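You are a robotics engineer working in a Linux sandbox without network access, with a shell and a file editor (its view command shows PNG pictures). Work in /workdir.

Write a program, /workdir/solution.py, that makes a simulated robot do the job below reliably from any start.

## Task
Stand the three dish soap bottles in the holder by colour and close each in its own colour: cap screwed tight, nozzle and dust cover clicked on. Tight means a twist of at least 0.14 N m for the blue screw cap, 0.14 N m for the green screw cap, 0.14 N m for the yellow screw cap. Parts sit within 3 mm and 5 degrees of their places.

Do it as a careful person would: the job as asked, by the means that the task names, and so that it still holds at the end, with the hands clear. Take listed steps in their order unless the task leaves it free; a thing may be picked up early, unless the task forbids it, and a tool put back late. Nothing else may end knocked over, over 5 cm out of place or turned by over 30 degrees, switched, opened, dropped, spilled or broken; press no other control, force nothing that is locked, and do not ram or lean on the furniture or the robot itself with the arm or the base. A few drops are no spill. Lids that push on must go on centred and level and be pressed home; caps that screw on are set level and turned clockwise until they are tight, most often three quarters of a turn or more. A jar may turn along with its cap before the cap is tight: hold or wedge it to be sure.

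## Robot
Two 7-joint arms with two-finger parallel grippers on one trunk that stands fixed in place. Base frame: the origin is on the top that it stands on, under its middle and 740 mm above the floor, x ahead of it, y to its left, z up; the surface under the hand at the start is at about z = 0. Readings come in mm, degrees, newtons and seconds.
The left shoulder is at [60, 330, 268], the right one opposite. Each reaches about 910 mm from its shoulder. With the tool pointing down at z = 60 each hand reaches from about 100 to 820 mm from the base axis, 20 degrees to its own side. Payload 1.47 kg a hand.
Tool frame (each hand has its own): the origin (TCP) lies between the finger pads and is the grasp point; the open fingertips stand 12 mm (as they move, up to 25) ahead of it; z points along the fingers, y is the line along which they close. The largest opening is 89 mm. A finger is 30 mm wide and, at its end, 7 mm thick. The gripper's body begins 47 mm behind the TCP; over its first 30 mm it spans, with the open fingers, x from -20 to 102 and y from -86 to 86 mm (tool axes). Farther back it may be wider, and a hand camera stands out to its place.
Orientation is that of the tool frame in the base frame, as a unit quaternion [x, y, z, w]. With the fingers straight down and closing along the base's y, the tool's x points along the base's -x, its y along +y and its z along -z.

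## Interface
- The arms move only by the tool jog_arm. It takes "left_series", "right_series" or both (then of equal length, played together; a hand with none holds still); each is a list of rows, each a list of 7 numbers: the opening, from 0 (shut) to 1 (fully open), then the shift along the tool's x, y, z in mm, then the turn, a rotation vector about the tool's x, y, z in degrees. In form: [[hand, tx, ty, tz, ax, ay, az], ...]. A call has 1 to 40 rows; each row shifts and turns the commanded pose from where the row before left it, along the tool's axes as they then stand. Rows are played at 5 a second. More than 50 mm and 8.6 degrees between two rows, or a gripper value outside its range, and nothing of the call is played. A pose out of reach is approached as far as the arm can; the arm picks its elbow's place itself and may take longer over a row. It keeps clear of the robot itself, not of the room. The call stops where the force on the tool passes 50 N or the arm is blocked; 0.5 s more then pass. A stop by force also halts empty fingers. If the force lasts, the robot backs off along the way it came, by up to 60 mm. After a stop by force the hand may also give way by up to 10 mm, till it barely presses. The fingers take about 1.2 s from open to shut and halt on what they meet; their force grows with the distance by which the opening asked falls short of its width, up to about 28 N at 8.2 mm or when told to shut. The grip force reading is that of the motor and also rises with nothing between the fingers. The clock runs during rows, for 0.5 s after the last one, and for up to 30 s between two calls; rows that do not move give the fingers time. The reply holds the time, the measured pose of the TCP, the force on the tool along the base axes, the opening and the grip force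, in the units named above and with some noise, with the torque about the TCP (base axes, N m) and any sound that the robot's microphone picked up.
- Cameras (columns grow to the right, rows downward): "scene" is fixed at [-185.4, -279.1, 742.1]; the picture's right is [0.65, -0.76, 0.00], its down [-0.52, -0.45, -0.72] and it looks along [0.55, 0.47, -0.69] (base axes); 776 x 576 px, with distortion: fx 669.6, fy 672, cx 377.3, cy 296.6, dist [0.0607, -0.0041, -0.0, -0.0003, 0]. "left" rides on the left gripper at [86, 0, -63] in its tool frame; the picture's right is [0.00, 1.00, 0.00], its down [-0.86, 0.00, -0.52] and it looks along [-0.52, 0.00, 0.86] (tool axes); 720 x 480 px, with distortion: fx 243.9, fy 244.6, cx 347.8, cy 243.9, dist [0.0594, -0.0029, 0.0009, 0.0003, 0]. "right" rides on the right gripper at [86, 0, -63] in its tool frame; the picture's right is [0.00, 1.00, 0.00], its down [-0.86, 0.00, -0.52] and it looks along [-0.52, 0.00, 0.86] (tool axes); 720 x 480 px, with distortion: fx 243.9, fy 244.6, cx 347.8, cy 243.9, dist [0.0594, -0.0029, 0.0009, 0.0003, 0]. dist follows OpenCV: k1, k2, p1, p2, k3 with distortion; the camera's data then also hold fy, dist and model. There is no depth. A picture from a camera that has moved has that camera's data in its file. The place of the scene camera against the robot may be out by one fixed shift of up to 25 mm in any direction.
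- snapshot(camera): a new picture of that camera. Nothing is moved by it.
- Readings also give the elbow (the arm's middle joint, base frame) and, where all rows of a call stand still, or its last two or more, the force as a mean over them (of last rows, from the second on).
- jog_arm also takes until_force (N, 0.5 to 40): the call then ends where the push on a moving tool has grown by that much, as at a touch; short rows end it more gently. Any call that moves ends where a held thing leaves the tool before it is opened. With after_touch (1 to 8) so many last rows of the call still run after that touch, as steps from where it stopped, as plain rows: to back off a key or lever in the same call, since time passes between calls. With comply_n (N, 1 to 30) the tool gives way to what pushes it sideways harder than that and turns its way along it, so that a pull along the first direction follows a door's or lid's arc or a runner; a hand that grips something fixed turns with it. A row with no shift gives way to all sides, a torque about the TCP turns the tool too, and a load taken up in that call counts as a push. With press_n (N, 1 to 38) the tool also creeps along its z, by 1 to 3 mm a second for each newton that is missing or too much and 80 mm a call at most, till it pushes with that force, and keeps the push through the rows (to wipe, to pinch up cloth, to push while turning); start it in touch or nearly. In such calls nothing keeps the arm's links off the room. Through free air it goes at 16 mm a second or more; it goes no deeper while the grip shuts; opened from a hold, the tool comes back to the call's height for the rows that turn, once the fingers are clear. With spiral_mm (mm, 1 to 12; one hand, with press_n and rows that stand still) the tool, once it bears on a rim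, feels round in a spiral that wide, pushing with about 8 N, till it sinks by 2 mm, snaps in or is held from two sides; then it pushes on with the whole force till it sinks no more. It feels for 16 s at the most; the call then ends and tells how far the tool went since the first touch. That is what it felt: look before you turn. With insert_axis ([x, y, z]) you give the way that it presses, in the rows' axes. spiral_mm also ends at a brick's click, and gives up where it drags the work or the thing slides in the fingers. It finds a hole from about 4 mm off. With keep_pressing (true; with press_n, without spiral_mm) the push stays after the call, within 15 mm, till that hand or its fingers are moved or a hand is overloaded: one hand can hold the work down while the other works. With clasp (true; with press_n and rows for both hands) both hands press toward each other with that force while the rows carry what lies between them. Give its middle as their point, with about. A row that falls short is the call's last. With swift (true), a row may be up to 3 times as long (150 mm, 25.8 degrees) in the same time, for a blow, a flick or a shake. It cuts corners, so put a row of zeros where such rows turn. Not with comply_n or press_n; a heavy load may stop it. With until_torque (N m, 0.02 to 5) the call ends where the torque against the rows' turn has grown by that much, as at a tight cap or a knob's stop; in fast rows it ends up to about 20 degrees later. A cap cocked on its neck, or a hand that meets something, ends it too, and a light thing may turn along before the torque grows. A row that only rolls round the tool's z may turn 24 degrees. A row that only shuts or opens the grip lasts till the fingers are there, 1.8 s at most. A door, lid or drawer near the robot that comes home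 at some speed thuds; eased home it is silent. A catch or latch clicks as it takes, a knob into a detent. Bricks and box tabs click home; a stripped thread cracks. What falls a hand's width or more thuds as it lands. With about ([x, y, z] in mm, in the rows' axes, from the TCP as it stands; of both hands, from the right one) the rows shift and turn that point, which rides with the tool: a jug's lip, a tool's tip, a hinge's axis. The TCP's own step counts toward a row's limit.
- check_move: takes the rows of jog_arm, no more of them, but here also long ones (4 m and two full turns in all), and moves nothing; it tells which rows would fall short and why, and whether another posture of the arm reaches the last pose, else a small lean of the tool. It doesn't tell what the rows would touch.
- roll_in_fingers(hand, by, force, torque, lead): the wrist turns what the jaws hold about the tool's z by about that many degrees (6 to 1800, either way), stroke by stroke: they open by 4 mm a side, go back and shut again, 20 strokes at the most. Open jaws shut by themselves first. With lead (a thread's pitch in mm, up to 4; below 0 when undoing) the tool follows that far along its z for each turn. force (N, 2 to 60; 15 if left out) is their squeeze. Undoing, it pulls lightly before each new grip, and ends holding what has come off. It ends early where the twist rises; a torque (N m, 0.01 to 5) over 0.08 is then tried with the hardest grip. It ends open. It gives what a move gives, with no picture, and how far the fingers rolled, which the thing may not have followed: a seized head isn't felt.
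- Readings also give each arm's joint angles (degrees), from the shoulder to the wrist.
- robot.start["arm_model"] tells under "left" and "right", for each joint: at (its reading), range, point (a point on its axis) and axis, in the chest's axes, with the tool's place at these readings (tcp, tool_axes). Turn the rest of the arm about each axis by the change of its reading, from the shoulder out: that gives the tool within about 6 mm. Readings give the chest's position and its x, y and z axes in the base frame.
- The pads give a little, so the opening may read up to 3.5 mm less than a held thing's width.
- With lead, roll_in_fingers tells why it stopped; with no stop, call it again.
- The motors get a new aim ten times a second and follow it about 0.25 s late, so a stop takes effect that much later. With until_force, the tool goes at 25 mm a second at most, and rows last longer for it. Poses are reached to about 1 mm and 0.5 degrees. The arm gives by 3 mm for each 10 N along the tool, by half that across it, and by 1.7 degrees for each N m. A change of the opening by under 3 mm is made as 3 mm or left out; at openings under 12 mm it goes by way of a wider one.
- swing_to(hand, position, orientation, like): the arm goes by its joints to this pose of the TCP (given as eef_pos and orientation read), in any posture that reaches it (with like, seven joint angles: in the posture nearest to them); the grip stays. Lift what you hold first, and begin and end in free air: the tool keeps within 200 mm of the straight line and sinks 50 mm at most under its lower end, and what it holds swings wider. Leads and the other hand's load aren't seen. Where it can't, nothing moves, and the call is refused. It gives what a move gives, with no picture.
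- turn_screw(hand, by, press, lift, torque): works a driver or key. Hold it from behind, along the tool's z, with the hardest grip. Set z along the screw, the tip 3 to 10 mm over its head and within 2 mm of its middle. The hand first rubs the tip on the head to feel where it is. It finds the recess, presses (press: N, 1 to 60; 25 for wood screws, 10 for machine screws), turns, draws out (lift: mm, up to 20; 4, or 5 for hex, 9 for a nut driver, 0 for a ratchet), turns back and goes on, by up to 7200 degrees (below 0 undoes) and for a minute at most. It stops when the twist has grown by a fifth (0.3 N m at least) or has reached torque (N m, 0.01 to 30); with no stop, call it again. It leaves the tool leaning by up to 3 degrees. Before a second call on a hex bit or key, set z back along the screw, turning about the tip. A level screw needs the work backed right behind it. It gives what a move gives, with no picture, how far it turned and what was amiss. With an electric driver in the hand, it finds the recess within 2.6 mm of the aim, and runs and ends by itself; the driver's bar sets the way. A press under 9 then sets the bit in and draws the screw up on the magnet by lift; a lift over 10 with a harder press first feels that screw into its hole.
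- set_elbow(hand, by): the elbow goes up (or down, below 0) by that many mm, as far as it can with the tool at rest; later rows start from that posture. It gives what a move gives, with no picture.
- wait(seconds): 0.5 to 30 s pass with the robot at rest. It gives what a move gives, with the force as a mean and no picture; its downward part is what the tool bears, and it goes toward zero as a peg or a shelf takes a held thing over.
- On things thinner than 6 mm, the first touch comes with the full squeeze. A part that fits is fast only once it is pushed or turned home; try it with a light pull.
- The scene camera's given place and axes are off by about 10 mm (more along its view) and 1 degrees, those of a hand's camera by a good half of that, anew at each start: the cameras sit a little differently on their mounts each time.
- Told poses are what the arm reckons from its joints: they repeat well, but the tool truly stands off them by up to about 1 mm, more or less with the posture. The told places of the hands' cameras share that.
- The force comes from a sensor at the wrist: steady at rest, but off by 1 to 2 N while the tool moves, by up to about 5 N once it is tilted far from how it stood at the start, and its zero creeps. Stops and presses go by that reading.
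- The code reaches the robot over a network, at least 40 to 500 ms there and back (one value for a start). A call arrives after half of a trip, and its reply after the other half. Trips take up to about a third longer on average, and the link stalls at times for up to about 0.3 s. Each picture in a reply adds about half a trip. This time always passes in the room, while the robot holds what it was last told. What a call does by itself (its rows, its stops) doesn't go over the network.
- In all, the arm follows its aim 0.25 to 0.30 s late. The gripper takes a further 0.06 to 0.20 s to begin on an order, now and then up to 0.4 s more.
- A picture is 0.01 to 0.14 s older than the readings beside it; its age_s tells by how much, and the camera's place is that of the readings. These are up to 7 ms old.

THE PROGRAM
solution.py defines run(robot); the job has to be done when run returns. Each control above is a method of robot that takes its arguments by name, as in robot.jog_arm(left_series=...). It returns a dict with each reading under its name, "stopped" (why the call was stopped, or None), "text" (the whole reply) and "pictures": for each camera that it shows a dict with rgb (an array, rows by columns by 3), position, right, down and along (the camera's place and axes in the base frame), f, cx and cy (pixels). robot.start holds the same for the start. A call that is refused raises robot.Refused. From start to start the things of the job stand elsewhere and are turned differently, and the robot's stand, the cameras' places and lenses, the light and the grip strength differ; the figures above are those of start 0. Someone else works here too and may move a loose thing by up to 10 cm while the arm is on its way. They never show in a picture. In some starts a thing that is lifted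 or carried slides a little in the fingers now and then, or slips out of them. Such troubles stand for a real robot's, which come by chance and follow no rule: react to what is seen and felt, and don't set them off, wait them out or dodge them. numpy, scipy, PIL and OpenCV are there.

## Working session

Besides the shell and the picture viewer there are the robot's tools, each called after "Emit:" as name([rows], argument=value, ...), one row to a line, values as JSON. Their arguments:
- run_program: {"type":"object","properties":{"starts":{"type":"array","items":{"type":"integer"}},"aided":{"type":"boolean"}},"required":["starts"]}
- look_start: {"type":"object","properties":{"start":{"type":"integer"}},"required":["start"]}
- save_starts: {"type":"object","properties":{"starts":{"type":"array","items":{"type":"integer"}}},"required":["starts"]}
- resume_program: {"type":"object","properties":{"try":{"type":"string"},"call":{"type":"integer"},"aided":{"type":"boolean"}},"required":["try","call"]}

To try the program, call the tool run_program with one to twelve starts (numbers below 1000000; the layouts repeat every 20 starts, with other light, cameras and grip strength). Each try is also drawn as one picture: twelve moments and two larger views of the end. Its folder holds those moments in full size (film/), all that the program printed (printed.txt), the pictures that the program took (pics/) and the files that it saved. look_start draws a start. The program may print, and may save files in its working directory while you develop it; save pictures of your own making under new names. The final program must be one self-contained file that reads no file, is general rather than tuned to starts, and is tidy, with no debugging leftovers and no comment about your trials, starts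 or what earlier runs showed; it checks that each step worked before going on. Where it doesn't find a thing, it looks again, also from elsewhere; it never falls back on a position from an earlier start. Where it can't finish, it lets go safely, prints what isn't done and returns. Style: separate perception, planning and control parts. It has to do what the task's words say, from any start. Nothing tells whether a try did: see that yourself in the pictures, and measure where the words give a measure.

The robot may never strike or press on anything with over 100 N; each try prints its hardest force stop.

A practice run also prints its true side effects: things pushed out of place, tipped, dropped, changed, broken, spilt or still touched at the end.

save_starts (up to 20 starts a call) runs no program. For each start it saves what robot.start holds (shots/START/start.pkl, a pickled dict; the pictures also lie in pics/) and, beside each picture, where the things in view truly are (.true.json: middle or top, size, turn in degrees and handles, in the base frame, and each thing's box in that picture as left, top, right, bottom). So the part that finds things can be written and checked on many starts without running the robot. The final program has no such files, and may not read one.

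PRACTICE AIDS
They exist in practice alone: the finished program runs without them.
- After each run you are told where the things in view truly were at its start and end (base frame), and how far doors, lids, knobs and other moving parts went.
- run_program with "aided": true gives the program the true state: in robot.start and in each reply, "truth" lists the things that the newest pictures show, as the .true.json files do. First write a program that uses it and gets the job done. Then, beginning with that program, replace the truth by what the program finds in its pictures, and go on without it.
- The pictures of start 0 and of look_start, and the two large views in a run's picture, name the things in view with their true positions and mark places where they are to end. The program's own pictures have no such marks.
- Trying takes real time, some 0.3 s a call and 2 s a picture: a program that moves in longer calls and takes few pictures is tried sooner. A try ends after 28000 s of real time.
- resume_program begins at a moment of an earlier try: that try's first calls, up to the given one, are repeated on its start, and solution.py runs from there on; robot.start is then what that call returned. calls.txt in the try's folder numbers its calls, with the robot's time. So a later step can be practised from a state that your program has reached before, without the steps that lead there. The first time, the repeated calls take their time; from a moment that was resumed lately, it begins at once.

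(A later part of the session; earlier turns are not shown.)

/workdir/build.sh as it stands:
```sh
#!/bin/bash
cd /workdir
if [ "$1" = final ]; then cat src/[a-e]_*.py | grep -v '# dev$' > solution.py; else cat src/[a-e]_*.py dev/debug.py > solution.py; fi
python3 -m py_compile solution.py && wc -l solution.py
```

```bash
cd /workdir && cat src/c_planning.py src/d_arm.py
```

```text
# ---------------------------------------------------------------------------------------------
# Planning
# ---------------------------------------------------------------------------------------------

Pose = namedtuple("Pose", "position yaw lean")
Posture = namedtuple("Posture", "joints elbow wrist")
Grasp = namedtuple("Grasp", "side pose opening clearance cost")

CLEAR_HEIGHT = 340
CLUTTER_HEIGHTS = np.arange(10, 270, 25)
LEANS = np.arange(-60.0, 91.0)
UPS = np.array([tool_axes(0, lean)[2] for lean in LEANS])
HAND_POINTS = np.concatenate([block(*[np.linspace(*ends, 4) for ends in ranges])
                              for ranges in hand_blocks(50) + WRIST_BLOCKS])


def at_height(pose, height):
    return pose._replace(position=np.r_[pose.position[:2], height])


def between(start, goal, angle, share):
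    """The pose at that share of the way, if the yaw changes by that angle."""
    return Pose(start.position + share * (goal.position - start.position),
                start.yaw + share * angle, start.lean + share * (goal.lean - start.lean))


def posture(side, pose):
    """How an arm takes a pose with its elbow straight up."""
    shoulder, axes = SHOULDERS[side], tool_axes(pose.yaw, pose.lean)
    flange = pose.position - HAND_LENGTH * axes[:, 2] - shoulder
    forearm = unit(flange * [1, 1, 0])
    for _ in range(6):
        offset = unit(forearm - forearm @ axes[:, 2] * axes[:, 2])
        wrist = flange - WRIST_OFFSET * offset
        plane, span = turn("z", bearing(wrist)), np.linalg.norm(wrist)
        pitch = arccos(wrist[2] / span)
        back, ahead = (arccos((near ** 2 + span ** 2 - far ** 2) / (2 * near * span))
                       for near, far in permutations((UPPER_ARM, FOREARM)))
        frame = plane @ turn("y", pitch + ahead + FOREARM_CRANK)
        forearm = frame[:, 2]
    tool = axes[:, 2] @ frame
    joints = np.array([bearing(wrist), pitch - back - UPPER_ARM_CRANK, 0,
                       back + ahead + UPPER_ARM_CRANK + FOREARM_CRANK, bearing(tool),
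                       arccos(tool[2]), -bearing(offset @ axes)])
    joints[::2] *= -SIDES[side]
    elbow = UPPER_ARM * (plane @ turn("y", pitch - back))[:, 2]
    return Posture(joints, shoulder + elbow, shoulder + wrist)


def yaw_change(side, start, goal):
    """The turn from pose to pose, the way round that keeps the last joint in its range."""
    angle = wrap(goal.yaw - start.yaw)
    if abs(angle) < 5:
        return angle
    rolls = [posture(side, between(start, goal, angle, share)).joints[6]
             for share in np.linspace(0, 1, 9)]
    return angle - 360 * np.sign(angle) if np.abs(np.diff(rolls)).max() > 180 else angle


def joint_strain(side, pose):
    """A cost for a pose that brings joints near their limits."""
    elbow, twist, bend, roll = posture(side, pose).joints[3:]
    return (((elbow - 130) / 35) ** 2 + 10 * max(0, elbow - 177) + 8 * max(0, 55 - elbow)
            + 2 * max(0, abs(twist) - 90) + 5 * max(0, 18 - bend)
            + (roll / 155) ** 2 + 7 * max(0, abs(roll) - 160))


def along(side, way, count):
    """So many poses on each leg of a way."""
    for start, goal in zip(way, way[1:]):
        angle = yaw_change(side, start, goal)
        yield from (between(start, goal, angle, share) for share in np.linspace(0, 1, count))


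def way_strain(side, way):
    return max(joint_strain(side, pose) for pose in along(side, way, 7))


def hand_gaps(points, pose, opening):
    """How far each point is from the hand; below zero inside it."""
    local = ((points - pose.position) @ tool_axes(pose.yaw, pose.lean))[:, None]
    boxes = np.sort(np.array(hand_blocks(opening) + WRIST_BLOCKS, float), axis=2)
    outside = np.maximum(boxes[..., 0] - local, local - boxes[..., 1])
    return (np.linalg.norm(np.maximum(outside, 0), axis=2) + np.minimum(outside.max(2), 0)).min(1)


def forearm_gap(points, side, pose):
    """How close forearm and wrist come to these points or to the table."""
    _, elbow, wrist = posture(side, pose)
    balls = np.c_[np.linspace(elbow, wrist, 8), [FOREARM_RADIUS] * 7 + [WRIST_RADIUS]]
    return min(np.linalg.norm(points - ball[:3], axis=1).min(initial=ball[2]) - ball[3]
               for ball in balls)


def column_gap(pose):
    """How close the hand comes to a column under a shoulder, on its way in from the front."""
    hand = pose.position + HAND_POINTS @ tool_axes(pose.yaw, pose.lean).T
    return min(np.hypot(np.maximum(hand[:, 0] - x, 0), hand[:, 1] - y).min() - COLUMN_RADIUS
               for x, y, _ in SHOULDERS.values())


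def nearby(points, position, radius):
    return points[np.linalg.norm(points[:, :2] - position[:2], axis=1) < radius]


def hand_drop(lean, width):
    """How high the TCP has to stay for fingertips, wrist and camera to keep off the table."""
    cos, sin = np.cos(np.radians(lean)), np.sin(np.radians(lean))
    return np.max([tip_reach(width) * cos + 15 * np.abs(sin), 65 * sin - 77 * cos,
                   -124 * sin - 47 * cos], 0)


def pinching(point, yaw, lean, width):
    """The pose that brings the pads to a point, raised if the fingertips would meet the table."""
    position = point - (tip_reach(width) - 12) * tool_axes(yaw, lean)[:, 2]
    return Pose(np.r_[position[:2], max(position[2], hand_drop(lean, width) + 3)], yaw, lean)


def in_hand(thing, pose):
    return thing.relative_to(pose.position, tool_axes(pose.yaw, pose.lean))


def is_straight(held):
    """Whether a thing is held upright from above, on the tool's axis."""
    return held.axes[2, 2] < -0.995 and abs(held.position[0]) < 5


def grip_width(held):
    return np.ptp(held.body()[:, 1])


def grip_length(held):
    """How much of the held thing's straight side lies between the pads."""
    x, _, z = held.place(block([0], [0], np.arange(0.25, PARTS[held.kind].side, 0.5))).T
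    return 0.5 * np.sum((abs(x) < 14) & (z < tip_reach(grip_width(held)) - 1))


def lean_to_put_down(held, tilt):
    """The lean that brings the held thing nearest to that tilt, and a cost for it."""
    misses = (arccos(UPS @ held.axes[:, 2]) - tilt) / PARTS[held.kind].settles
    falls = hand_drop(LEANS, grip_width(held)) + (held.body() @ UPS.T).min(0)
    costs = (tilt + 20 * misses ** 2 + 100 * (np.abs(misses) > 1) + 4 * np.maximum(0, falls + 1)
             + 0.7 * np.maximum(0, np.abs(LEANS) - 40))
    return LEANS[np.argmin(costs)], costs.min()


def ways_to_take(thing):
    """Ways to take a thing, as (pose, opening, cost); all but the straight ones serve to move it."""
    if not thing.is_upright:
        return ways_to_turn_over(thing)
    part, ways = PARTS[thing.kind], []
    yaws = range(0, 360, 10) if thing.is_round else thing.yaw + np.arange(0, 360, 90)
    styles = [(0, 0), (20, 0), (-20, 0), (35, 0), (0, 10), (0, -10), (20, -10)]
    for yaw, (lean, shift) in product(yaws, styles):
        width = grip_width(in_hand(thing, Pose(thing.position, yaw, lean)))
        point = thing.place((0, 0, part.grip)) + shift * turn("z", yaw)[:, 0]
        ways.append((pinching(point, yaw, lean, width), min(width + part.play, 80),
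                     1.5 * abs(lean) + 4 * abs(shift) + width - part.width))
    return ways


def ways_to_turn_over(thing):
    """Ways to take a fallen thing; those cost least after which leaning the hand stands it up."""
    part, ways = PARTS[thing.kind], []
    levels = np.arange(max(part.side / 2, part.side - 25), 8, -30)
    yaws = bearing(thing.axes[:, 2]) + np.arange(0, 360, 20 if thing.is_round else 90)
    for level, yaw, lean in product(levels, yaws, (-30, -15, 0, 30, 45, 60)):
        point = thing.place((0, 0, level))
        width = grip_width(in_hand(thing, Pose(point, yaw, lean)))
        if width > 70:
            continue
        options = []
        for shift in range(-16, 17, 2 if len(levels) == 1 else 8):
            pose = pinching(point + turn("z", yaw)[:, 0] * shift, yaw, lean, width)
            held = in_hand(thing, pose)
            cost = min(lean_to_put_down(held, tilt)[1] for tilt in (0, 90))
            cost += 1000 / max(grip_length(held), 1) ** 2 + max(0, lean - 40) + abs(shift) / 20
            options.append((pose, cost + (levels[0] - level) / 3))
        pose, cost = min(options, key=lambda option: option[1])
        ways += [(pose, min(width + part.play, 80), cost), (pose, width + 10, cost + 20)]
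    return ways


def ways_to_view(thing, yaws, others):
    """Poses from which the camera looks aslant at a small thing; those cost least that show it whole."""
    solid, ways = cKDTree(np.concatenate([other.body() for other in others])), []
    for yaw, height in product(yaws, (65, 110, 190, 280)):
        pose = Pose(thing.middle + turn("z", yaw) @ [-5 - height / 2, 0, height], yaw, 0)
        eye = pose.position + tool_axes(yaw) @ CAMERA_OFFSET
        gap = solid.query(np.linspace(thing.middle, eye, 40)[3:])[0].min()
        ways.append((pose, FULL_OPENING, height / 20 + max(0, PARTS[thing.kind].width / 2 + 6 - gap)))
    return ways


def putting(held, spot, yaw, lean):
    """The pose that rests the held thing on a spot, or the fingertips if they reach farther."""
    axes = tool_axes(yaw, lean)
    x, y, z = resting(*held.name, spot, axes @ held.axes).position - axes @ held.position
    return Pose(np.array([x, y, max(z, hand_drop(lean, grip_width(held)))]), yaw, lean)


def let_down(held, pose):
    """The held thing as it rests on the table when the hand opens in that pose."""
    thing = held.carried(pose.position, tool_axes(pose.yaw, pose.lean))
    return resting(*held.name, thing.middle, thing.axes)


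def crowding(gap):
    return max(0, 18 - gap) ** 2 / 8 + 300 * (gap < 2)


def clutter_risk(clutter, pose, opening):
    """A cost for bringing the hand over unknown things, the more the lower it comes."""
    back = -tool_axes(pose.yaw, pose.lean)[:, 2]
    spots = nearby(clutter, pose.position + 150 * back, 130 + 150 * np.linalg.norm(back[:2]))
    points = np.c_[np.repeat(spots, len(CLUTTER_HEIGHTS), 0), np.tile(CLUTTER_HEIGHTS, len(spots))]
    depths = np.clip(12 - hand_gaps(points, pose, opening), 0, 15)
    return 1.5 * np.sqrt(depths @ np.exp(-points[:, 2] / 150))


def rank_grasps(ways, others, clutter, sides=SIDES):
    """The grasps of these hands, with those first that leave most room and suit the arm."""
    solid = nearby(np.concatenate([other.body() for other in others]), ways[0][0].position, 380)
    grasps = []
    for pose, opening, cost in ways:
        hand_gap = hand_gaps(solid, pose, opening).min(initial=100)
        cost += clutter_risk(clutter, pose, opening) + max(0, 50 - column_gap(pose)) ** 2 / 12
        for side in sides:
            gap = min(hand_gap, forearm_gap(solid, side, pose))
            strain = joint_strain(side, pose) + joint_strain(side, staging(pose))
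            grasps.append(Grasp(side, pose, opening, gap, cost + strain + crowding(gap)))
    return sorted(grasps, key=lambda grasp: grasp.cost)


def blocker(thing, loose, others, clutter):
    """The loose neighbour that has to go before a hand can get at the thing, if there is one."""
    ways = ways_to_take(thing)
    now = rank_grasps(ways, others, clutter)[0]
    if now.clearance > 3:
        return None
    best = rank_grasps(ways, [other for other in others if other not in loose], clutter)[0]
    gaps = {other: hand_gaps(other.body(), best.pose, best.opening).min() for other in loose}
    return min(gaps, key=gaps.get) if best.cost < now.cost - 15 else None


def resembles(grasp, other):
    return (grasp.pose.lean == other.pose.lean and abs(wrap(grasp.pose.yaw - other.pose.yaw)) < 25
            and np.linalg.norm(grasp.pose.position - other.pose.position) < 20)


def unlike(grasps):
    """Leaves out each grasp that is much like an earlier one of the same hand."""
    kept = []
    for grasp in grasps:
        if not any(grasp.side == other.side and resembles(grasp, other) for other in kept):
            kept.append(grasp)
    return kept


def staging(pose):
    """The pose high over this one, drawn away from the robot's shoulders and mast."""
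    position = np.r_[pose.position[:2], CLEAR_HEIGHT]
    for (x, y, _), room in [(at, 235) for at in SHOULDERS.values()] + [(np.zeros(3), 170)]:
        if abs(position[1] - y) < room:
            position[0] = max(position[0], x + np.sqrt(room ** 2 - (position[1] - y) ** 2))
    return pose._replace(position=position)


def swings(side, start, goal):
    """The poses to swing through. A swing goes round the shoulder, so a wide one is cut in two."""
    ends = [(pose.position - SHOULDERS[side])[:2] for pose in (start, goal)]
    angles, radii = np.linspace(*[(bearing(end), np.linalg.norm(end)) for end in ends]).T
    if np.max(radii * np.cos(np.radians(angles))) < 420 or np.ptp(angles) < 30:
        return [goal]
    return [staging(between(start, goal, yaw_change(side, start, goal), 0.5)), goal]


def ways_out(pose):
    """Ways up from a pose: straight, or first a step aside, should the robot's body be in the way."""
    steps = [(0, 0, 0), (45, 0, 20), (0, -45, 20), (0, 45, 20), -45 * tool_axes(*pose[1:])[:, 2]]
    starts = [pose._replace(position=pose.position + step) for step in steps]
    return [[start] + way_up(start, CLEAR_HEIGHT) for start in starts]


def way_up(pose, height):
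    """Poses that lead from the table up to a height, clear of the robot's own body."""
    low = max(pose.position[2], 90)
    return [at_height(pose, low), at_height(staging(pose), max(height, low))]


def relief(others, clutter):
    """A function that tells how high things stand close to given points.

    Unknown things are taken to be the taller the broader they are.
    """
    def cells(points):
        return tuple(np.clip(np.rint(points[:, :2] / 4).astype(int) + 250, 0, 499).T)

    known, unknown = np.zeros((500, 500), np.float32), np.zeros((500, 500), np.uint8)
    solid = np.concatenate([other.body() for other in others])
    np.maximum.at(known, cells(solid), solid[:, 2])
    unknown[cells(clutter)] = 1
    margin = cv2.getStructuringElement(cv2.MORPH_ELLIPSE, (9, 9))
    depths = cv2.distanceTransform(cv2.dilate(unknown, margin), cv2.DIST_L2, 3)
    heights = np.maximum(cv2.dilate(known, margin), (depths > 0) * np.minimum(105 + 5 * depths, 280))
    return lambda points: heights[cells(points)]


def way_over(side, start, route, held, heights):
    """The way from a pose along a route, just high enough to pass over everything, and its cost.

    A load may fall, so a way costs the more the higher it is and the longer it leads over things.
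    """
    poses, points = list(along(side, route, 30)), np.r_[held.body(), HAND_POINTS]
    places = np.array([pose.position * [1, 1, 0] for pose in poses])
    swept = np.concatenate([place + points @ tool_axes(pose.yaw, pose.lean).T
                            for place, pose in zip(places, poses)])
    way = way_up(start, max(np.max(heights(swept) - swept[:, 2]) + 10, route[-1].position[2]))
    height, steps = way[-1].position[2], np.linalg.norm(np.diff(places, axis=0), axis=1)
    way += [at_height(pose, height) for pose in route[1:]] + route[-1:]
    return height + steps @ (0.05 + 0.6 * (heights(places[1:]) > 0)) + way_strain(side, way), way


def ways_to_holder(side, start, goal, held, others, clutter):
    """Ways to a goal over the holder, along it or by a lane beside it, the best first.

    Only a bottle goes behind the holder, where a small part would be out of reach if it fell.
    """
    first, heights, ways = staging(start), relief(others, clutter), []
    lanes = (0, -85, 58) if held.kind == "bottle" else (0, -85)
    for lane, share, turned in product(lanes, (1, 0.6, 0.3, 0), (goal, first)):
        corner = goal.position + [lane, 0, 0]
        entry = np.r_[corner[0], between(first, goal, 0, share).position[1:]]
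        route = [first, staging(turned._replace(position=entry)), goal._replace(position=corner), goal]
        ways.append(way_over(side, start, route, held, heights))
    return [way for _, way in sorted(ways, key=lambda entry: round(entry[0]))]


def free_spots(near, others, clutter, side):
    """A few places within easy reach, a step from the given one, with room all round."""
    spots = block(np.arange(160, 460, 10), np.arange(-300, 301, 10), [0])
    room = cKDTree(clutter).query(spots[:, :2])[0] - 30
    for other in others:
        body = other.body()
        gaps = cKDTree(body[:, :2]).query(spots[:, :2])[0]
        room = np.minimum(room, gaps - 45 * (body[:, 2].max() > 60))
    reach = {name: np.linalg.norm((spots - at)[:, :2], axis=1) for name, at in SHOULDERS.items()}
    cost = (np.abs(np.linalg.norm(spots[:, :2] - near[:2], axis=1) - 70) + 20 * np.maximum(0, 50 - room)
            + 10 * np.maximum(0, reach[side] - 560)
            + 10 * np.maximum(0, 240 - np.minimum(*reach.values())))
    for _ in range(8):
        spot = spots[np.argmin(cost)]
        cost[np.linalg.norm(spots - spot, axis=1) < 60] = np.inf
        yield spot


def places_to_put_down(side, start, held, lean, others, clutter):
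    """Grasps with that lean which rest the held thing on a free spot, the best first."""
    taken = cKDTree(np.concatenate([other.body()[:, :2] for other in others] + [clutter]))
    opening, grasps = grip_width(held) + 18, []
    for number, spot in enumerate(free_spots(start.position, others, clutter, side)):
        options = []
        for yaw in range(0, 360, 15):
            pose = putting(held, spot, yaw, lean)
            gap = taken.query(let_down(held, pose).body()[:, :2])[0].min()
            options.append((pose, opening, 4 * number + abs(wrap(yaw - start.yaw)) / 30
                            + crowding(gap - 4)))
        grasps += rank_grasps(options, others, clutter, [side])
    return unlike(sorted(grasps, key=lambda grasp: grasp.cost))


def ways_to_put_down(side, start, held, others, clutter):
    """Ways that stand the held thing up, and then those that lay it well for the next grasp."""
    heights, ranked = relief(others, clutter), []
    for tilt in (0, 90):
        lean, lean_cost = lean_to_put_down(held, tilt)
        if lean_cost > tilt + 100:
            continue
        for grasp in places_to_put_down(side, start, held, lean, others, clutter)[:24 if tilt else 12]:
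            above = at_height(grasp.pose, grasp.pose.position[2] + 20)
            way = way_over(side, start, [staging(start), above], held, heights)[1][:-1] + [grasp.pose]
            cost = grasp.cost + way_strain(side, way)
            if tilt:
                next_ways = ways_to_take(let_down(held, grasp.pose))
                cost += 130 + rank_grasps(next_ways, others, clutter)[0].cost
            ranked.append((cost, way))
        ranked.sort(key=lambda entry: entry[0])
        while ranked and ranked[0][0] < 160:
            log("putting", tilt, "cost %.0f" % ranked[0][0])  # dev
            yield ranked.pop(0)[1]
    log('putting late', [round(c) for c, _ in ranked[:3]])  # dev
    yield from (way for _, way in ranked)


def search_pattern(spacing, layers):
    """Offsets on a triangular grid, from the middle outwards."""
    steps = range(-layers, layers + 1)
    grid = spacing * np.array([(i + j / 2, j * np.sqrt(0.75)) for i in steps for j in steps])
    distances = np.linalg.norm(grid, axis=1).round(3)
    order = np.lexsort((np.arctan2(grid[:, 1], grid[:, 0]), distances))
    return grid[order][distances[order] <= spacing * layers + 0.01]


# ---------------------------------------------------------------------------------------------
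# Control
# ---------------------------------------------------------------------------------------------

class Setback(Exception):
    """A step didn't work."""


class DeadEnd(Setback):
    """A step didn't work, and trying again won't help."""


class Arm:
    """One arm. Rows are steps from the commanded pose, so that pose (the aim) is tracked here."""

    def __init__(self, robot, side):
        self.robot, self.side, self.sign = robot, side, SIDES[side]
        self.readings = robot.start
        self.camera = Camera(robot.start["pictures"][side], self.position, self.axes)
        self.held, self.fastened = None, False
        self.adopt_readings()

    def order(self, control, **arguments):
        try:
            return control(**arguments)
        except self.robot.Refused as refusal:
            raise Setback(f"the {self.side} arm refused: {refusal}") from refusal

    def reading(self, name):
        return self.readings[f"{self.side}_{name}"]

    @property
    def position(self):
        return np.array(self.reading("eef_pos"), float)

    @property
    def axes(self):
        return Rotation.from_quat(self.reading("orientation")).as_matrix()

    @property
    def opening(self):
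        return self.reading("gripper_width")

    @property
    def pace(self):
        """The length of a row in free air; a load is carried gently."""
        return 12 if self.held else 45

    def adopt_readings(self):
        """Takes the measured pose for the aim, where the robot itself has changed the aim."""
        axes = self.axes
        self.aim = Pose(self.position, np.degrees(np.arctan2(-axes[0, 1], axes[1, 1])),
                        np.degrees(np.arctan2(axes[2, 0], -axes[2, 2])))
        self.grip = min(1.0, self.opening / FULL_OPENING) if not self.held else 0.0

    def rows_along(self, poses, step, angle_step=8.3):
        """Rows along straight lines through these poses."""
        rows, last = [], self.aim
        for start, goal in zip([self.aim, *poses], poses):
            angle = yaw_change(self.side, start, goal)
            count = np.ceil(max(np.linalg.norm(goal.position - start.position) / step,
                                np.hypot(angle, goal.lean - start.lean) / angle_step))
            for share in np.arange(1, count + 1) / max(count, 1):
                pose, axes = between(start, goal, angle, share), tool_axes(last.yaw, last.lean)
                twist = Rotation.from_matrix(axes.T @ tool_axes(pose.yaw, pose.lean))
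                rows.append([self.grip, *((pose.position - last.position) @ axes),
                             *twist.as_rotvec(degrees=True)])
                last = pose
        return np.array(rows).tolist()

    def rest_rows(self, count):
        return [[self.grip, 0, 0, 0, 0, 0, 0]] * count

    def jog(self, rows, **options):
        """Plays the rows and tells whether they were stopped."""
        for first in range(0, len(rows), 40):
            options[f"{self.side}_series"] = rows[first:first + 40]
            self.readings = self.order(self.robot.jog_arm, **options)
            self.fastened |= "snap" in self.readings["text"]
            if self.readings["stopped"]:
                return True
        return False

    def can_reach(self, poses):
        rows = self.rows_along(poses, self.pace) + self.rest_rows(1)
        if len(rows) > 40:
            rows = self.rows_along(poses, 150, 45)
        reply = self.order(self.robot.check_move, **{f"{self.side}_series": rows})
        return "every row is in reach" in reply["text"]

    def follow_first(self, ways):
        """Goes the first of these ways that is in reach."""
        self.follow(*next(filter(self.can_reach, ways), ways[0]))

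    def follow(self, *poses):
        """Goes through poses in free air."""
        self.arrive(poses[-1], self.jog(self.rows_along(poses, self.pace) + self.rest_rows(1)))

    def arrive(self, pose, stopped):
        self.aim = pose
        if stopped or np.linalg.norm(self.position - pose.position) > 6:
            self.adopt_readings()
            self.check_hold()
            raise Setback(f"the {self.side} arm didn't get through")
        self.check_hold()

    def move(self, position):
        self.follow(self.aim._replace(position=np.array(position, float)))

    def rise(self, height):
        if height > self.aim.position[2]:
            self.follow(at_height(self.aim, height))

    def swing(self, pose, shoulder_reversed=False):
        """Goes by the joints to a pose in the clear, with the elbow up; this also renews the aim."""
        joints = posture(self.side, pose).joints
        if shoulder_reversed:
            joints[:3] = joints[0] + 180, -joints[1], -170
        orientation = Rotation.from_matrix(tool_axes(pose.yaw, pose.lean)).as_quat()
        self.readings = self.order(self.robot.swing_to, hand=self.side, like=joints.tolist(),
                                   position=pose.position.tolist(), orientation=orientation.tolist())
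        self.arrive(pose, self.readings["stopped"])

    def lower(self, height, force, step=5.0):
        """Goes straight down to a height, or until it bears on something, and tells if it does."""
        goal = at_height(self.aim, height)
        touched = self.jog(self.rows_along([goal], step) + self.rest_rows(1), until_force=force)
        self.aim = at_height(goal, self.position[2]) if touched else goal
        self.check_hold()
        return touched

    def set_opening(self, opening):
        self.grip = float(np.clip(opening / FULL_OPENING, 0, 1))
        self.jog(self.rest_rows(2))

    def grasp(self, thing):
        """Shuts the fingers on a thing, which that centres between them."""
        opening = self.opening
        self.set_opening(0)
        held = thing.relative_to(self.position, self.axes)
        held.position[1] = 0
        log("held", held.position, grip_width(held), self.opening)  # dev
        if not -5 < self.opening - grip_width(held) < 3:
            self.set_opening(opening)
            raise Setback("the grip missed it")
        self.held, self.fastened = held, False

    def release(self, play):
        self.held = None
        self.set_opening(self.opening + play)

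    def let_go(self):
        """As a last resort, sets a held thing down on whatever is under it."""
        with suppress(Setback):
            if self.held:
                self.lower(20, 4)
                self.release(18)

    def screw(self):
        """Turns the cap between the fingers, stroke by stroke, until it is tight; they end open."""
        self.held, self.fastened = None, False
        for _ in range(3):
            self.readings = self.order(self.robot.roll_in_fingers, hand=self.side, by=720, force=25,
                                       torque=CAP_TORQUE, lead=CAP_LEAD)
            self.adopt_readings()
            if "twist at the wrist rose" in self.readings["text"]:
                self.fastened = True
                return

    def check_hold(self):
        """Notices a load that is gone, or has slid through to a thinner end, which is set down."""
        if self.held and self.opening < grip_width(self.held) - 6:
            self.held = None
            if self.opening > 8:
                self.lower(30, 4)
                self.release(18)
            raise Setback("it slipped out of the fingers")

    def look(self):
        picture = self.order(self.robot.snapshot, camera=self.side)["pictures"][self.side]
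        return View(picture, self.camera, self.opening)
```

```bash
cd /workdir && cat src/e_job.py
```

```text
ATTEMPTS = 8
SEAT_TOLERANCE, GRASP_TOLERANCE, COCKED_EXCESS = 2, 5, 6

# Where the hands look from, as x, y towards the hand's own side, and yaw.
LOOKOUTS = [(380, 230, 180), (230, 110, 180), (300, 90, 0)]
MORE_LOOKOUTS = [(420, 60, 180), (330, 330, 270), (400, 330, 90), (260, 0, 90)]
# Where they look at the holder from, as the offset from its middle and yaw.
HOLDER_LOOKOUTS = [((-90, 0, 190), 0), ((0, -60, 165), 90), ((0, 0, 115), 90), ((0, 0, 165), 180),
                   ((0, 60, 165), 270)]

# The height of the rim that a part has to pass at its place, how far over it the part's foot is
# brought, and how far under it that is once it has found the way in. Then how to feel for the way:
# force, step and spacing of the taps.
Entry = namedtuple("Entry", "rim hover depth force step spacing")
ENTRIES = {
    "bottle": Entry(40, 10, 15, 7, 4, 3.0),
    "cap": Entry(146, 22, 6.5, 3, 2, 2.0),
    "nozzle": Entry(166, 22, 2.5, 3, 2, 1.8),
    "cover": Entry(169, 22, 18.1, 3, 2, 1.8),
}
PUSH_FITS = ("nozzle", "cover")


class Job:
    def __init__(self, robot):
        self.arms = {side: Arm(robot, side) for side in SIDES}
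        self.parked = set()
        self.holders, self.pockets = {}, {}
        self.loose, self.fitted = {}, {}
        self.unsettled, self.searches, self.failed_grasps = set(), Counter(), []
        self.clutter = np.zeros((0, 2))

    def others(self, thing=None):
        known = [*self.holders.values()][:1] + [*self.loose.values(), *self.fitted.values()]
        return [other for other in known if other is not thing]

    def has_room(self, thing):
        return is_supported(thing, self.holders["left"]) and is_apart(thing, self.others())

    # ----- Getting about -----

    def travel(self, arm, pose):
        """Takes an empty hand over everything to a pose in the clear."""
        if arm.aim.position[2] < CLEAR_HEIGHT - 5:
            arm.follow_first(ways_out(arm.aim))
        for stop in swings(arm.side, arm.aim, pose):
            arm.swing(stop)

    def park(self, arm):
        """Takes an arm aside. The left one also turns its bulging shoulder away from the work."""
        if arm.side not in self.parked:
            self.travel(arm, Pose(np.array([380.0, 620 * arm.sign, 380]), 180, 0))
            if arm.side == "left":
                arm.swing(arm.aim, shoulder_reversed=True)
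            self.parked.add(arm.side)

    def use(self, side):
        """Gives that arm the table to itself."""
        for other in self.arms.values():
            if other.side != side:
                self.park(other)
        arm = self.arms[side]
        if side == "left" and side in self.parked:
            arm.swing(arm.aim)
        self.parked.discard(side)
        return arm

    def approach(self, ways, others, height):
        """Brings the hand that is best placed for one of the ways over it, down to that height."""
        def cost(grasp):
            failures = sum(resembles(grasp, failed) for failed in self.failed_grasps)
            return grasp.cost + 2 * (grasp.side in self.parked) + 25 * failures

        grasps = sorted(rank_grasps(ways, others, self.clutter), key=cost)
        for grasp in unlike(grasp for grasp in grasps if grasp.clearance > 0)[:12]:
            log("grasp", grasp)  # dev
            arm, pose = self.use(grasp.side), grasp.pose
            over = at_height(pose, max(height, pose.position[2]))
            try:
                self.travel(arm, staging(pose))
            except Setback:
                continue
            if arm.can_reach([over, pose, *way_up(pose, CLEAR_HEIGHT)]):
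                arm.grip = grasp.opening / FULL_OPENING
                arm.follow(over)
                return arm, grasp
        raise Setback("no hand can get at it")

    # ----- Getting to know the table -----

    def look_out(self, side, lookout):
        x, y, yaw = lookout
        arm = self.use(side)
        self.travel(arm, Pose(np.array([x, y * arm.sign, CLEAR_HEIGHT], float), yaw * arm.sign, 0))
        if arm.grip < 1:
            arm.set_opening(FULL_OPENING)
        return arm.look()

    def look_at(self, thing, *choices):
        """Close views of a thing, one for each choice of yaws that a hand can get to."""
        views = []
        for yaws in choices:
            with suppress(Setback):
                arm, _ = self.approach(ways_to_view(thing, yaws, self.others()),
                                       self.others() + [thing], 0)
                views.append(arm.look())
        return views

    def survey(self):
        views = [view for side in SIDES for view in self.measure_holder(side)]
        self.pockets = read_labels(views, self.holders["left"])
        matches = [find_thing(views, name) for name in NAMES]
        for weight, thing in sorted(matches, key=lambda match: -match[0]):
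            log("recognise", round(weight, 1), thing and (thing.kind, thing.colour, thing.position, round(thing.yaw)))  # dev
            if weight > 1.1 and is_apart(thing, self.loose.values()):
                self.loose[thing.name] = thing
        self.clutter = find_clutter(views, self.others())

    def measure_holder(self, side):
        """Finds the holder with one hand and calibrates that hand's camera on it."""
        arm = self.arms[side]
        views = [self.look_out(side, lookout) for lookout in LOOKOUTS[:-1]]
        for lookout in LOOKOUTS[-1:] + MORE_LOOKOUTS:
            views.append(self.look_out(side, lookout))
            holder = find_holder(views[-1])
            if holder is None:
                continue
            for (x, y, z), yaw in HOLDER_LOOKOUTS:
                pose = Pose(holder.place((x, y * arm.sign, z)), holder.yaw + yaw * arm.sign, 0)
                arm.follow(at_height(arm.aim, max(arm.aim.position[2], 165)),
                           at_height(pose, max(z, 165)), pose)
                views.append(arm.look())
            quality = calibrate(arm.camera, views, holder)
            log("calib", side, quality, holder.position, holder.yaw, arm.camera.error.round(2).tolist())  # dev
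            if quality > 0.7:
                self.holders[side] = holder
                return views
        raise Setback("the holder wasn't found")

    def inspect(self, guess):
        """Takes a close look where a small part seems to be, and enters it however it rests."""
        def allowed(thing):
            return not is_apart(thing, [guess], 60) and self.has_room(thing)

        views = self.look_at(guess, range(0, 360, 30))
        if views:
            views += self.look_at(guess, bearing(views[0].axes[:, 2]) + np.array([75, 105, 255, 285]))
        weight, thing = find_thing(views, guess.name, allowed, fallen=True)
        log("inspect", round(weight, 2), thing and (thing.middle, thing.axes[:, 2]))  # dev
        if weight < 0.5:
            return
        if abs(thing.axes[2, 2]) < 0.9:
            heading = bearing(thing.axes[:, 2])
            views += self.look_at(thing, *[heading + end + np.array([0, -25, 25]) for end in (0, 180)])
        self.loose[thing.name] = right_way_round(views, refine(views, thing))

    def search(self, name):
        """Looks for a part with both hands, from more places each time that it is lost."""
        def allowed(thing):
            return is_apart(thing, ruled_out) and self.has_room(thing)

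        views, ruled_out = [], []
        sides = sorted(SIDES, key=lambda side: side in self.parked)
        self.searches[name] += 1
        for stage, (lookouts, side) in enumerate(product((LOOKOUTS, MORE_LOOKOUTS), sides), 1):
            views += [self.look_out(side, lookout) for lookout in lookouts]
            while stage >= min(self.searches[name], 4) and len(ruled_out) < 2 * stage:
                weight, guess = find_thing(views, name, allowed, fallen=True)
                log("search", round(weight, 2), guess and (guess.middle, guess.axes[:, 2]))  # dev
                if weight < 1:
                    break
                if guess.kind != "bottle":
                    self.inspect(guess)
                elif guess.is_upright:
                    self.loose[name] = guess
                else:
                    self.loose[name] = prop_up(views, right_way_round(views, prop_up(views, guess)))
                if name in self.loose:
                    return views
                ruled_out.append(guess)
        raise DeadEnd("it is nowhere in sight")

    def locate(self, name):
        """Where a part is. If it has to be searched for, so are others that it may have pushed."""
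        if name in self.unsettled:
            self.unsettled.remove(name)
            guess = self.loose.pop(name, None)
            if guess and guess.kind != "bottle":
                self.inspect(guess)
        if name not in self.loose:
            views = self.search(name)
            gone = [thing.name for thing in self.loose.values()
                    if thing.name != name and is_gone(views, thing)]
            log("gone", gone)  # dev
            self.loose = {key: thing for key, thing in self.loose.items() if key not in gone}
            for other in gone:
                with suppress(Setback):
                    self.search(other)
        log_truth(self.loose[name])  # dev
        return self.loose[name]

    def confirm(self, view, thing):
        """Corrects the thing's place by a close view, and tells how far that moved it."""
        seen = refine([view], thing.carried(), (12, 6, 3, 2), 4.0)
        shift = seen.middle - thing.middle
        distance, turned = np.linalg.norm(shift), abs(wrap(seen.yaw - thing.yaw))
        log("confirm", thing.kind, thing.colour, "sight %.2f share %.2f" % agreement(view, seen), thing.middle, shift, "turned %.1f" % turned)  # dev
        if agreement(view, seen)[1] < 0.55 or distance > 7 or turned > 15:
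            del self.loose[thing.name]
            raise Setback("it isn't where it was")
        if thing.kind != "bottle" or distance > GRASP_TOLERANCE:
            thing.position = thing.position + shift
        return distance

    # ----- Picking up and putting down -----

    def pick(self, thing):
        arm, grasp = self.approach(ways_to_take(thing), self.others(thing),
                                   thing.body()[:, 2].max() + 50)
        self.failed_grasps.append(grasp)
        offset, straight = grasp.pose.position - thing.position, is_straight(in_hand(thing, grasp.pose))
        self.confirm(arm.look(), thing)
        arm.move(np.r_[(thing.position + offset)[:2], arm.aim.position[2] - 12])
        if arm.lower(grasp.pose.position[2], 5):
            self.unsettled.add(thing.name)
            raise Setback("the fingers met something")
        if straight and self.confirm(arm.look(), thing) > GRASP_TOLERANCE:
            raise Setback("it has shifted")
        del self.loose[thing.name]
        arm.grasp(thing)
        self.failed_grasps.clear()
        return arm

    def put_down(self, arm, keep_clear=()):
        """Sets the held thing on a free spot, upright if the hand can lean that far."""
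        held, others = arm.held, self.others() + list(keep_clear)
        ways = ways_to_put_down(arm.side, arm.aim, held, others, self.clutter)
        way = next(filter(arm.can_reach, ways), None)
        if way is None:
            raise Setback("there is no place to put it down")
        log("put", way[-1], "strain %.0f" % way_strain(arm.side, way))  # dev
        arm.follow(*way[:-1])
        if not arm.lower(way[-1].position[2] + 8, 4):
            arm.lower(way[-1].position[2] - 10, 4, 2)
        arm.release(18)
        self.loose[held.name] = let_down(held, arm.aim._replace(position=arm.position))

    def pick_upright(self, name):
        """Picks a part up from straight above, if need be after standing it up in the open."""
        moved = {name}
        for _ in range(7):
            thing = self.locate(name)
            loose = [other for other in self.loose.values() if other.name not in moved]
            neighbour = blocker(thing, loose, self.others(thing), self.clutter)
            first = self.locate(neighbour.name) if neighbour else thing
            arm = self.pick(first)
            if first is thing and is_straight(arm.held):
                return arm
            moved.add(first.name)
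            self.put_down(arm)
            if not first.is_upright:
                self.unsettled.add(first.name)
        raise Setback("it won't stand up")

    def clear_the_way(self):
        """Moves small parts that would be hard to get at once the bottles stand in the holder."""
        bottles = [self.place_of("left", name) for name in NAMES]
        for name in NAMES:
            self.locate(name)
        for thing in (self.locate(name) for name in NAMES if name[0] != "bottle"):
            now, later = (rank_grasps(ways_to_take(thing), [self.holders["left"]] + extra,
                                      self.clutter)[0].cost for extra in ([], bottles))
            log("way", thing.kind, thing.colour, round(now), round(later))  # dev
            if later > now + 25:
                self.put_down(self.pick(thing), bottles)

    # ----- Assembling -----

    def place_of(self, side, name):
        (kind, colour), holder = name, self.holders[side]
        return Thing(kind, colour, holder.place((0, self.pockets[colour], PARTS[kind].seat)),
                     turn("z", holder.yaw + 90))

    def over_place(self, arm, place, height):
        """The pose that holds the part with its foot at that height over its place."""
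        yaw = self.holders[arm.side].yaw + 90 * arm.sign
        if place.kind == "bottle" and abs(arm.held.axes[0, 0]) < 0.7:
            yaw += 90 * arm.sign
        return Pose(np.r_[place.position[:2], height] - tool_axes(yaw) @ arm.held.position, yaw, 0)

    def bring(self, arm, place):
        """Carries the held part over its place; that of a push fit is set to where the cap is seen."""
        entry = ENTRIES[place.kind]
        goal = self.over_place(arm, place, entry.rim + entry.hover)
        arm.follow_first(ways_to_holder(arm.side, arm.aim, goal, arm.held, self.others(),
                                        self.clutter))
        if place.kind in PUSH_FITS:
            view = arm.look()
            cap = refine([view], self.place_of(arm.side, ("cap", place.colour)), (8, 4, 2, 2), 3.0)
            log("cap at", (cap.position - place.position)[:2], agreement(view, cap))  # dev
            if agreement(view, cap)[1] > 0.5:
                place.position[:2] = cap.position[:2]

    def feel_in(self, arm, place):
        """Taps round the place with the held part until the part finds its way in."""
        entry = ENTRIES[place.kind]
        start = self.over_place(arm, place, entry.rim + 8).position

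        def tap(offset):
            arm.move(start + offset)
            arm.lower(start[2] - 14 - entry.rim + place.position[2], entry.force, entry.step)
            return start[2] - 8 - arm.position[2]

        # A first tap beside the opening tells how far a push fit has slid down in the fingers.
        sag = 0.0
        if place.kind in PUSH_FITS:
            sag = -tap(6 * arm.axes[:, 1] * [1, 1, 0])
            log("sag %.1f" % sag)  # dev
            arm.rise(start[2])
            if abs(sag) > 5:
                raise Setback("it has slid in the fingers")
        for offset in search_pattern(entry.spacing, 2):
            depth = tap(np.r_[offset, 0]) + sag
            log("tap", place.kind, offset, "depth %.1f" % depth, "off", (arm.position - start)[:2])  # dev
            if depth > entry.depth:
                return
            arm.rise(start[2])
        raise Setback("it didn't find its way in")

    def fasten(self, arm, place):
        """Screws or pushes the part home and lets go of it."""
        if place.kind == "cap":
            arm.screw()
            return
        if place.kind in PUSH_FITS:
            arm.lower(arm.held.position[2] + place.position[2] - 10, 14, 1.5)
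            log("pushed %.1f" % (arm.position[2] - arm.held.position[2]))  # dev
        arm.release(16)

    def press_top(self, arm, place, force):
        """Presses on the part with the shut fingertips and tells how far it stands too high."""
        top = place.position[2] + PARTS[place.kind].height + tip_reach(0)
        arm.rise(max(top, arm.aim.position[2] + 10) + 14)
        arm.set_opening(0)
        arm.move(np.r_[place.position[:2], arm.aim.position[2] - 4])
        arm.lower(top - 6 - 0.7 * force, force, 1.5)
        log("top", place.kind, place.colour, "%.1f" % (arm.position[2] - top))  # dev
        return arm.position[2] - top

    def reach_for(self, arm, thing):
        """Brings the open fingers from over the holder down around a part there."""
        part = PARTS[thing.kind]
        pose = pinching(thing.place((0, 0, part.grip)), thing.yaw + 180 * (arm.sign < 0), 0, part.width)
        arm.rise(arm.aim.position[2] + 10)
        arm.set_opening(part.width + part.play)
        arm.follow(at_height(pose, arm.aim.position[2]))
        arm.lower(pose.position[2], 5)

    def check_seat(self, arm, place):
        """Feels whether a part sits at its height and is fast, and sees to it where it isn't."""
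        for force in (24, 34) if place.kind in PUSH_FITS else (6, 6, 6):
            excess = self.press_top(arm, place, force)
            if excess < -SEAT_TOLERANCE:
                raise Setback("it isn't at its place")
            if excess < SEAT_TOLERANCE and (arm.fastened or place.kind == "bottle"):
                return
            thing = place.carried((0, 0, excess))
            if place.kind == "cap":
                self.reach_for(arm, thing)
                arm.screw()
            elif place.kind == "bottle" or excess > COCKED_EXCESS:
                self.reach_for(arm, thing)
                arm.grasp(thing)
                raise Setback("it doesn't sit right")
        raise DeadEnd("it doesn't go home")

    def install(self, name):
        arm = self.pick_upright(name)
        place = self.place_of(arm.side, name)
        try:
            self.bring(arm, place)
            self.feel_in(arm, place)
            self.fasten(arm, place)
        except Setback:
            # A part that leaves the fingers right over its place may well have dropped into it.
            if arm.held or np.linalg.norm((arm.position - place.position)[:2]) > 12:
                raise
        self.check_seat(arm, place)
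        self.fitted[name] = place

    # ----- The whole job -----

    def empty_hands(self):
        for arm in self.arms.values():
            if arm.held:
                name = arm.held.name
                self.put_down(arm)
                self.unsettled.add(name)

    def withdraw(self):
        for arm in self.arms.values():
            self.park(arm)

    def attempt(self, label, step, *arguments):
        """Repeats a step until it has worked, and tells whether it has."""
        for _ in range(ATTEMPTS):
            try:
                self.empty_hands()
                log("=====", label); save_job(self)  # dev
                step(*arguments)
                return True
            except Setback as setback:
                print(f"{label}: {setback}")
                log("SETBACK", label, setback)  # dev
                if isinstance(setback, DeadEnd):
                    break
        for arm in self.arms.values():
            arm.let_go()
        return False

    def bottle_distance(self, colour):
        """How far a bottle is from the holder; the nearer ones stand in the others' way."""
        bottle = self.loose.get(("bottle", colour))
        return abs(bottle.position[1] - self.holders["left"].position[1]) if bottle else np.inf

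    def work(self):
        labels = {(kind, colour): f"{colour} {PARTS[kind].name}" for kind, colour in NAMES}
        if self.attempt("looking round", self.survey):
            self.attempt("making room", self.clear_the_way)
            given_up = set()
            for kind, colour in product(PARTS, sorted(COLOURS, key=self.bottle_distance)):
                if colour not in given_up and not self.attempt(labels[kind, colour], self.install,
                                                               (kind, colour)):
                    given_up.add(colour)
        self.attempt("withdrawing", self.withdraw)
        missing = [label for name, label in labels.items() if name not in self.fitted]
        print("Not done: " + ", ".join(missing) if missing else "All three bottles are closed.")


def run(robot):
    Job(robot).work()
```

```bash
cd /workdir && cat dev/rec.sh dev/lg.sh dev/stats.sh; ls runs | tail -20; W=150 dev/rec.sh runs/037_start13 | tail -70
```

```text
#!/bin/bash
# recovery log
for r in "$@"; do echo "--- $r"; dev/lg.sh $r 400 | grep -E "^(=====|DROPPED|put|SETBACK|real|search|inspect|marks|located|confirm|grasp|held)|stopped|heard" | sed -e 's/[()]//g; s/, opening=[0-9.]*//; s/pose=Pose//; s/clearance=/gap /; s/cost=/c /; s/yaw=/y/; s/lean=/l/; s/F \[.*\] \[\x27/ \[\x27/' | awk '/^=====/{if(bad)printf "%s",buf; buf="";bad=0} {buf=buf $0 "\n"} /SETBACK|search|inspect/{bad=1} END{if(bad)printf "%s",buf}' | cut -c1-${W:-150}; done
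#!/bin/bash
# short log: everything but plain calls
grep -vE '^[0-9]+ (jog_|check|snap (left|right) $)' $1/log.txt | sed -e 's/np.float64//g; s/array//g; s/Grasp(side=//; s/position=//; s/  */ /g' -e 's/\([0-9]\.[0-9][0-9]\)[0-9]*/\1/g' | cut -c1-${2:-170}
#!/bin/bash
for r in "$@"; do echo "$r: clicks $(grep -c "heard: [a-z, ]*click" $r/log.txt) taps $(grep -c '^tap' $r/log.txt) tops $(grep '^top' $r/log.txt | awk '{printf "%s ",$4}') sag $(grep '^sag' $r/log.txt | awk '{printf "%s ",$2}') calib $(grep '^calib' $r/log.txt | awk '{printf "%.2f ",$3}')"; done
032_start10
032_start18
032_start5
032_start9
033_start20
033_start21
033_start22
033_start23
034_start24
034_start26
034_start27
034_start28
035_start21
035_start23
036_start21
036_start23
037_start11
037_start12
037_start13
037_start17
confirm nozzle yellow sight 1.00 share 0.78 [233.7 161.7 8.5] [0.1 0.5 0. ] turned 0.0
held [ 0.7 0. 28.5] 16.95 17.0
===== blue dust cover
grasp 'right', [220. , 90. , 32.1], y270, l0, gap 37.29, c 0.50
confirm cover blue sight 1.00 share 0.96 [220. 90. 12.5] [-0.8 1.2 0. ] turned 0.0
confirm cover blue sight 1.00 share 0.98 [219.2 91.2 12.5] [-0.1 0.2 0. ] turned 0.0
held [ 0. 0. 32.2] 25.91 24.8
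DROPPED 'cover', 'blue' row 15 of 31 [231.1 89.3 223.8]
SETBACK blue dust cover it slipped out of the fingers
===== blue dust cover
search 2.93 [164.7, 71.1, 13. ], [1. , 0.1, 0. ]
grasp 'right', [164.7, 108.6, 78. ], y270, l0, gap 54.92, c 3.79
grasp 'right', [223.1, 57.4, 123. ], y166.77, l0, gap 14.93, c 7.55
inspect 2.0 [165. , 70.5, 13. ], [1. , 0.1, 0. ]
grasp 'right', [ 21.1, 52.6, 293. ], y7.10, l0, gap 100.0, c 15.07
grasp 'right', [196.8, 90.4, 78. ], y212.10, l0, gap 28.46, c 3.85
marks [13.]
marks [ 9. 23.]
located 'cover', 'blue' [164.6 70.5 13. ] tilt 90 dir -173 true [220.0, 90.0, 13.0], 0, -46.0
grasp 'right', [157.4, 69.7, 30.6], y6.75, l-15, gap 39.25, c 83.97
confirm cover blue sight 1.00 share 1.00 [164.6 70.5 13. ] [ 0.6 -0.1 0. ] turned 0.1
held [-14.2 0. 22.3] 26.06 25.2
putting 0 cost 74
put Pose[204.6, 104.1, 25.4], y165, l63.0 strain 33
grasp 'right', [201.3, 132.5, 79.9], y300, l0, gap 54.98, c 4.32
grasp 'right', [194.2, 72.9, 79.9], y46.37, l0, gap 44.49, c 8.78
inspect 2.0 [215.7, 102.2, 12.5], [0., 0., 1.]
marks []
marks [2. 2.]
located 'cover', 'blue' [215.7 102.2 12.5] tilt 0 dir 0 true [220.0, 90.0, 13.0], 0, -46.0
grasp 'right', [215.7, 102.2, 32.1], y230, l0, gap 34.92, c 0.54
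confirm cover blue sight 1.00 share 0.96 [215.7 102.2 12.5] [-0.1 0. 0. ] turned 0.0
confirm cover blue sight 1.00 share 0.98 [215.6 102.2 12.5] [0.1 0.2 0. ] turned 0.0
held [-0.1 0. 32.4] 26.01 25.2
===== yellow dust cover
grasp 'right', [125.2, 227. , 31.3], y120, l-20, gap 99.61, c 59.49
confirm cover yellow sight 1.00 share 0.99 [123.1 230.7 12.5] [0.4 1.9 0. ] turned 0.0
held [ 7.3 0. 30.9] 26.03 25.5
putting 0 cost 3
put Pose[182.6, 117.4, 31.5], y135, l-20.0 strain 1
grasp 'right', [180.8, 120.9, 32.1], y260, l0, gap 73.92, c 0.69
confirm cover yellow sight 1.00 share 0.91 [180.8 120.8 12.5] [-0.7 0.8 0. ] turned 0.0
confirm cover yellow sight 1.00 share 0.95 [180.1 121.6 12.5] [ 0.1 -0.2 0. ] turned 0.0
held [-0.6 0. 32.3] 26.01 25.5
DROPPED 'cover', 'yellow' row 21 of 49 [237.5 73.6 224. ]
SETBACK yellow dust cover it slipped out of the fingers
===== yellow dust cover
search 3.0 [197.5, 77.3, 13. ], [0.9, 0.5, 0. ]
grasp 'right', [216.2, 109.8, 78. ], y240, l0, gap 22.02, c 3.93
grasp 'right', [170. , 102.9, 78. ], y-42.97, l0, gap 54.87, c 4.06
inspect 1.69 [197.6, 77.3, 13. ], [0.9, 0.5, 0. ]
grasp 'left', [175.6, 46.9, 78. ], y54.02, l0, gap 41.20, c 4.32
grasp 'left', [219.6, 107.6, 78. ], y234.02, l0, gap 21.85, c 5.35
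marks [1.]
marks [11.]
located 'cover', 'yellow' [197.8 75.8 13. ] tilt 90 dir -153 true [124.0, 232.0, 13.0], 0, -120.0
grasp 'left', [191.4, 72.6, 30.6], y26.58, l-15, gap 24.93, c 63.95
confirm cover yellow sight 1.00 share 0.86 [197.8 75.8 13. ] [ 0.3 -0.5 0. ] turned 0.8
held [-14.7 0. 21.9] 26.01 25.2
putting 0 cost 65
put Pose[205. , -84. , 25.7], y195, l63.0 strain 37
grasp 'left', [ 201.2, -112.8, 79.9], y60, l0, gap 50.92, c 4.09
grasp 'left', [183.5, -71.4, 79.9], y346.24, l0, gap 45.42, c 9.33
inspect 1.82 [215.7, -81.8, 12.5], [0., 0., 1.]
marks []
marks [1. 1.]
grasp 'left', [215.6, -81.8, 32.1], y130, l0, gap 34.98, c 0.39
confirm cover yellow sight 1.00 share 0.93 [215.6 -81.8 12.5] [ 0.7 -0.1 0. ] turned 0.0
confirm cover yellow sight 1.00 share 0.97 [216.4 -81.9 12.5] [0. 0. 0.] turned 0.0
held [-0.1 0. 31.7] 25.89 25.2
```

```bash
cd /workdir && ./build.sh final && awk 'length > 100 {print FILENAME": "FNR": "length}' solution.py | wc -l; python3 -m pyflakes solution.py 2>&1 | head; ls runs/037_start13
```

```text
1642 solution.py
25
python3.13: No module named pyflakes
calls.txt
film
film.png
job_000.pkl
job_040.pkl
job_055.pkl
job_077.pkl
job_100.pkl
job_123.pkl
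job_136.pkl
job_175.pkl
job_202.pkl
job_240.pkl
job_253.pkl
job_280.pkl
job_300.pkl
job_320.pkl
job_352.pkl
job_365.pkl
job_418.pkl
job_429.pkl
job_511.pkl
job_524.pkl
job_566.pkl
job_645.pkl
job_658.pkl
job_739.pkl
job_766.pkl
job_850.pkl
log.txt
pics
printed.txt
snap_006_left.pkl
snap_008_left.pkl
snap_010_left.pkl
snap_012_left.pkl
snap_014_left.pkl
snap_016_left.pkl
snap_018_left.pkl
snap_020_left.pkl
snap_026_right.pkl
snap_028_right.pkl
snap_030_right.pkl
snap_032_right.pkl
snap_034_right.pkl
snap_036_right.pkl
snap_038_right.pkl
snap_040_right.pkl
snap_046_right.pkl
snap_049_right.pkl
snap_064_left.pkl
snap_067_left.pkl
snap_086_right.pkl
snap_089_right.pkl
snap_109_left.pkl
snap_112_left.pkl
snap_129_left.pkl
snap_132_left.pkl
snap_141_left.pkl
snap_143_left.pkl
snap_145_left.pkl
snap_149_left.pkl
snap_155_left.pkl
snap_161_left.pkl
snap_164_left.pkl
snap_181_left.pkl
snap_195_left.pkl
snap_198_left.pkl
snap_207_left.pkl
snap_209_left.pkl
snap_211_left.pkl
snap_215_left.pkl
snap_221_left.pkl
snap_227_left.pkl
snap_230_left.pkl
snap_246_left.pkl
snap_249_left.pkl
snap_258_left.pkl
snap_260_left.pkl
snap_262_left.pkl
snap_266_left.pkl
snap_272_left.pkl
snap_278_left.pkl
snap_286_left.pkl
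snap_292_left.pkl
snap_298_left.pkl
snap_306_left.pkl
snap_312_left.pkl
snap_318_left.pkl
snap_326_left.pkl
snap_332_left.pkl
snap_338_left.pkl
snap_341_left.pkl
snap_358_left.pkl
snap_361_left.pkl
snap_370_left.pkl
snap_372_left.pkl
snap_374_left.pkl
snap_378_left.pkl
snap_384_left.pkl
snap_392_right.pkl
snap_394_right.pkl
snap_396_right.pkl
snap_401_left.pkl
snap_403_left.pkl
snap_405_left.pkl
snap_407_left.pkl
snap_412_right.pkl
snap_414_right.pkl
snap_416_right.pkl
snap_418_right.pkl
snap_422_right.pkl
snap_425_right.pkl
snap_434_right.pkl
snap_436_right.pkl
snap_438_right.pkl
snap_442_right.pkl
snap_448_right.pkl
snap_454_right.pkl
snap_460_right.pkl
snap_466_right.pkl
snap_481_right.pkl
snap_487_right.pkl
snap_493_right.pkl
snap_496_right.pkl
snap_500_right.pkl
snap_517_right.pkl
snap_520_right.pkl
snap_529_right.pkl
snap_531_right.pkl
snap_533_right.pkl
snap_537_right.pkl
snap_546_left.pkl
snap_552_left.pkl
snap_558_left.pkl
snap_564_left.pkl
snap_572_left.pkl
snap_578_left.pkl
snap_584_left.pkl
snap_590_left.pkl
snap_599_right.pkl
snap_614_right.pkl
snap_620_right.pkl
snap_626_right.pkl
snap_629_right.pkl
snap_634_right.pkl
snap_651_right.pkl
snap_654_right.pkl
snap_663_right.pkl
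snap_665_right.pkl
snap_667_right.pkl
snap_671_right.pkl
snap_677_right.pkl
snap_683_right.pkl
snap_689_right.pkl
snap_695_right.pkl
snap_709_right.pkl
snap_715_right.pkl
snap_721_right.pkl
snap_724_right.pkl
snap_728_right.pkl
snap_745_right.pkl
snap_759_right.pkl
snap_762_right.pkl
snap_771_right.pkl
snap_773_right.pkl
snap_775_right.pkl
snap_779_right.pkl
snap_785_right.pkl
snap_794_left.pkl
snap_800_left.pkl
snap_806_left.pkl
snap_820_left.pkl
snap_826_left.pkl
snap_832_left.pkl
snap_835_left.pkl
snap_839_left.pkl
solution.py
start.pkl
```

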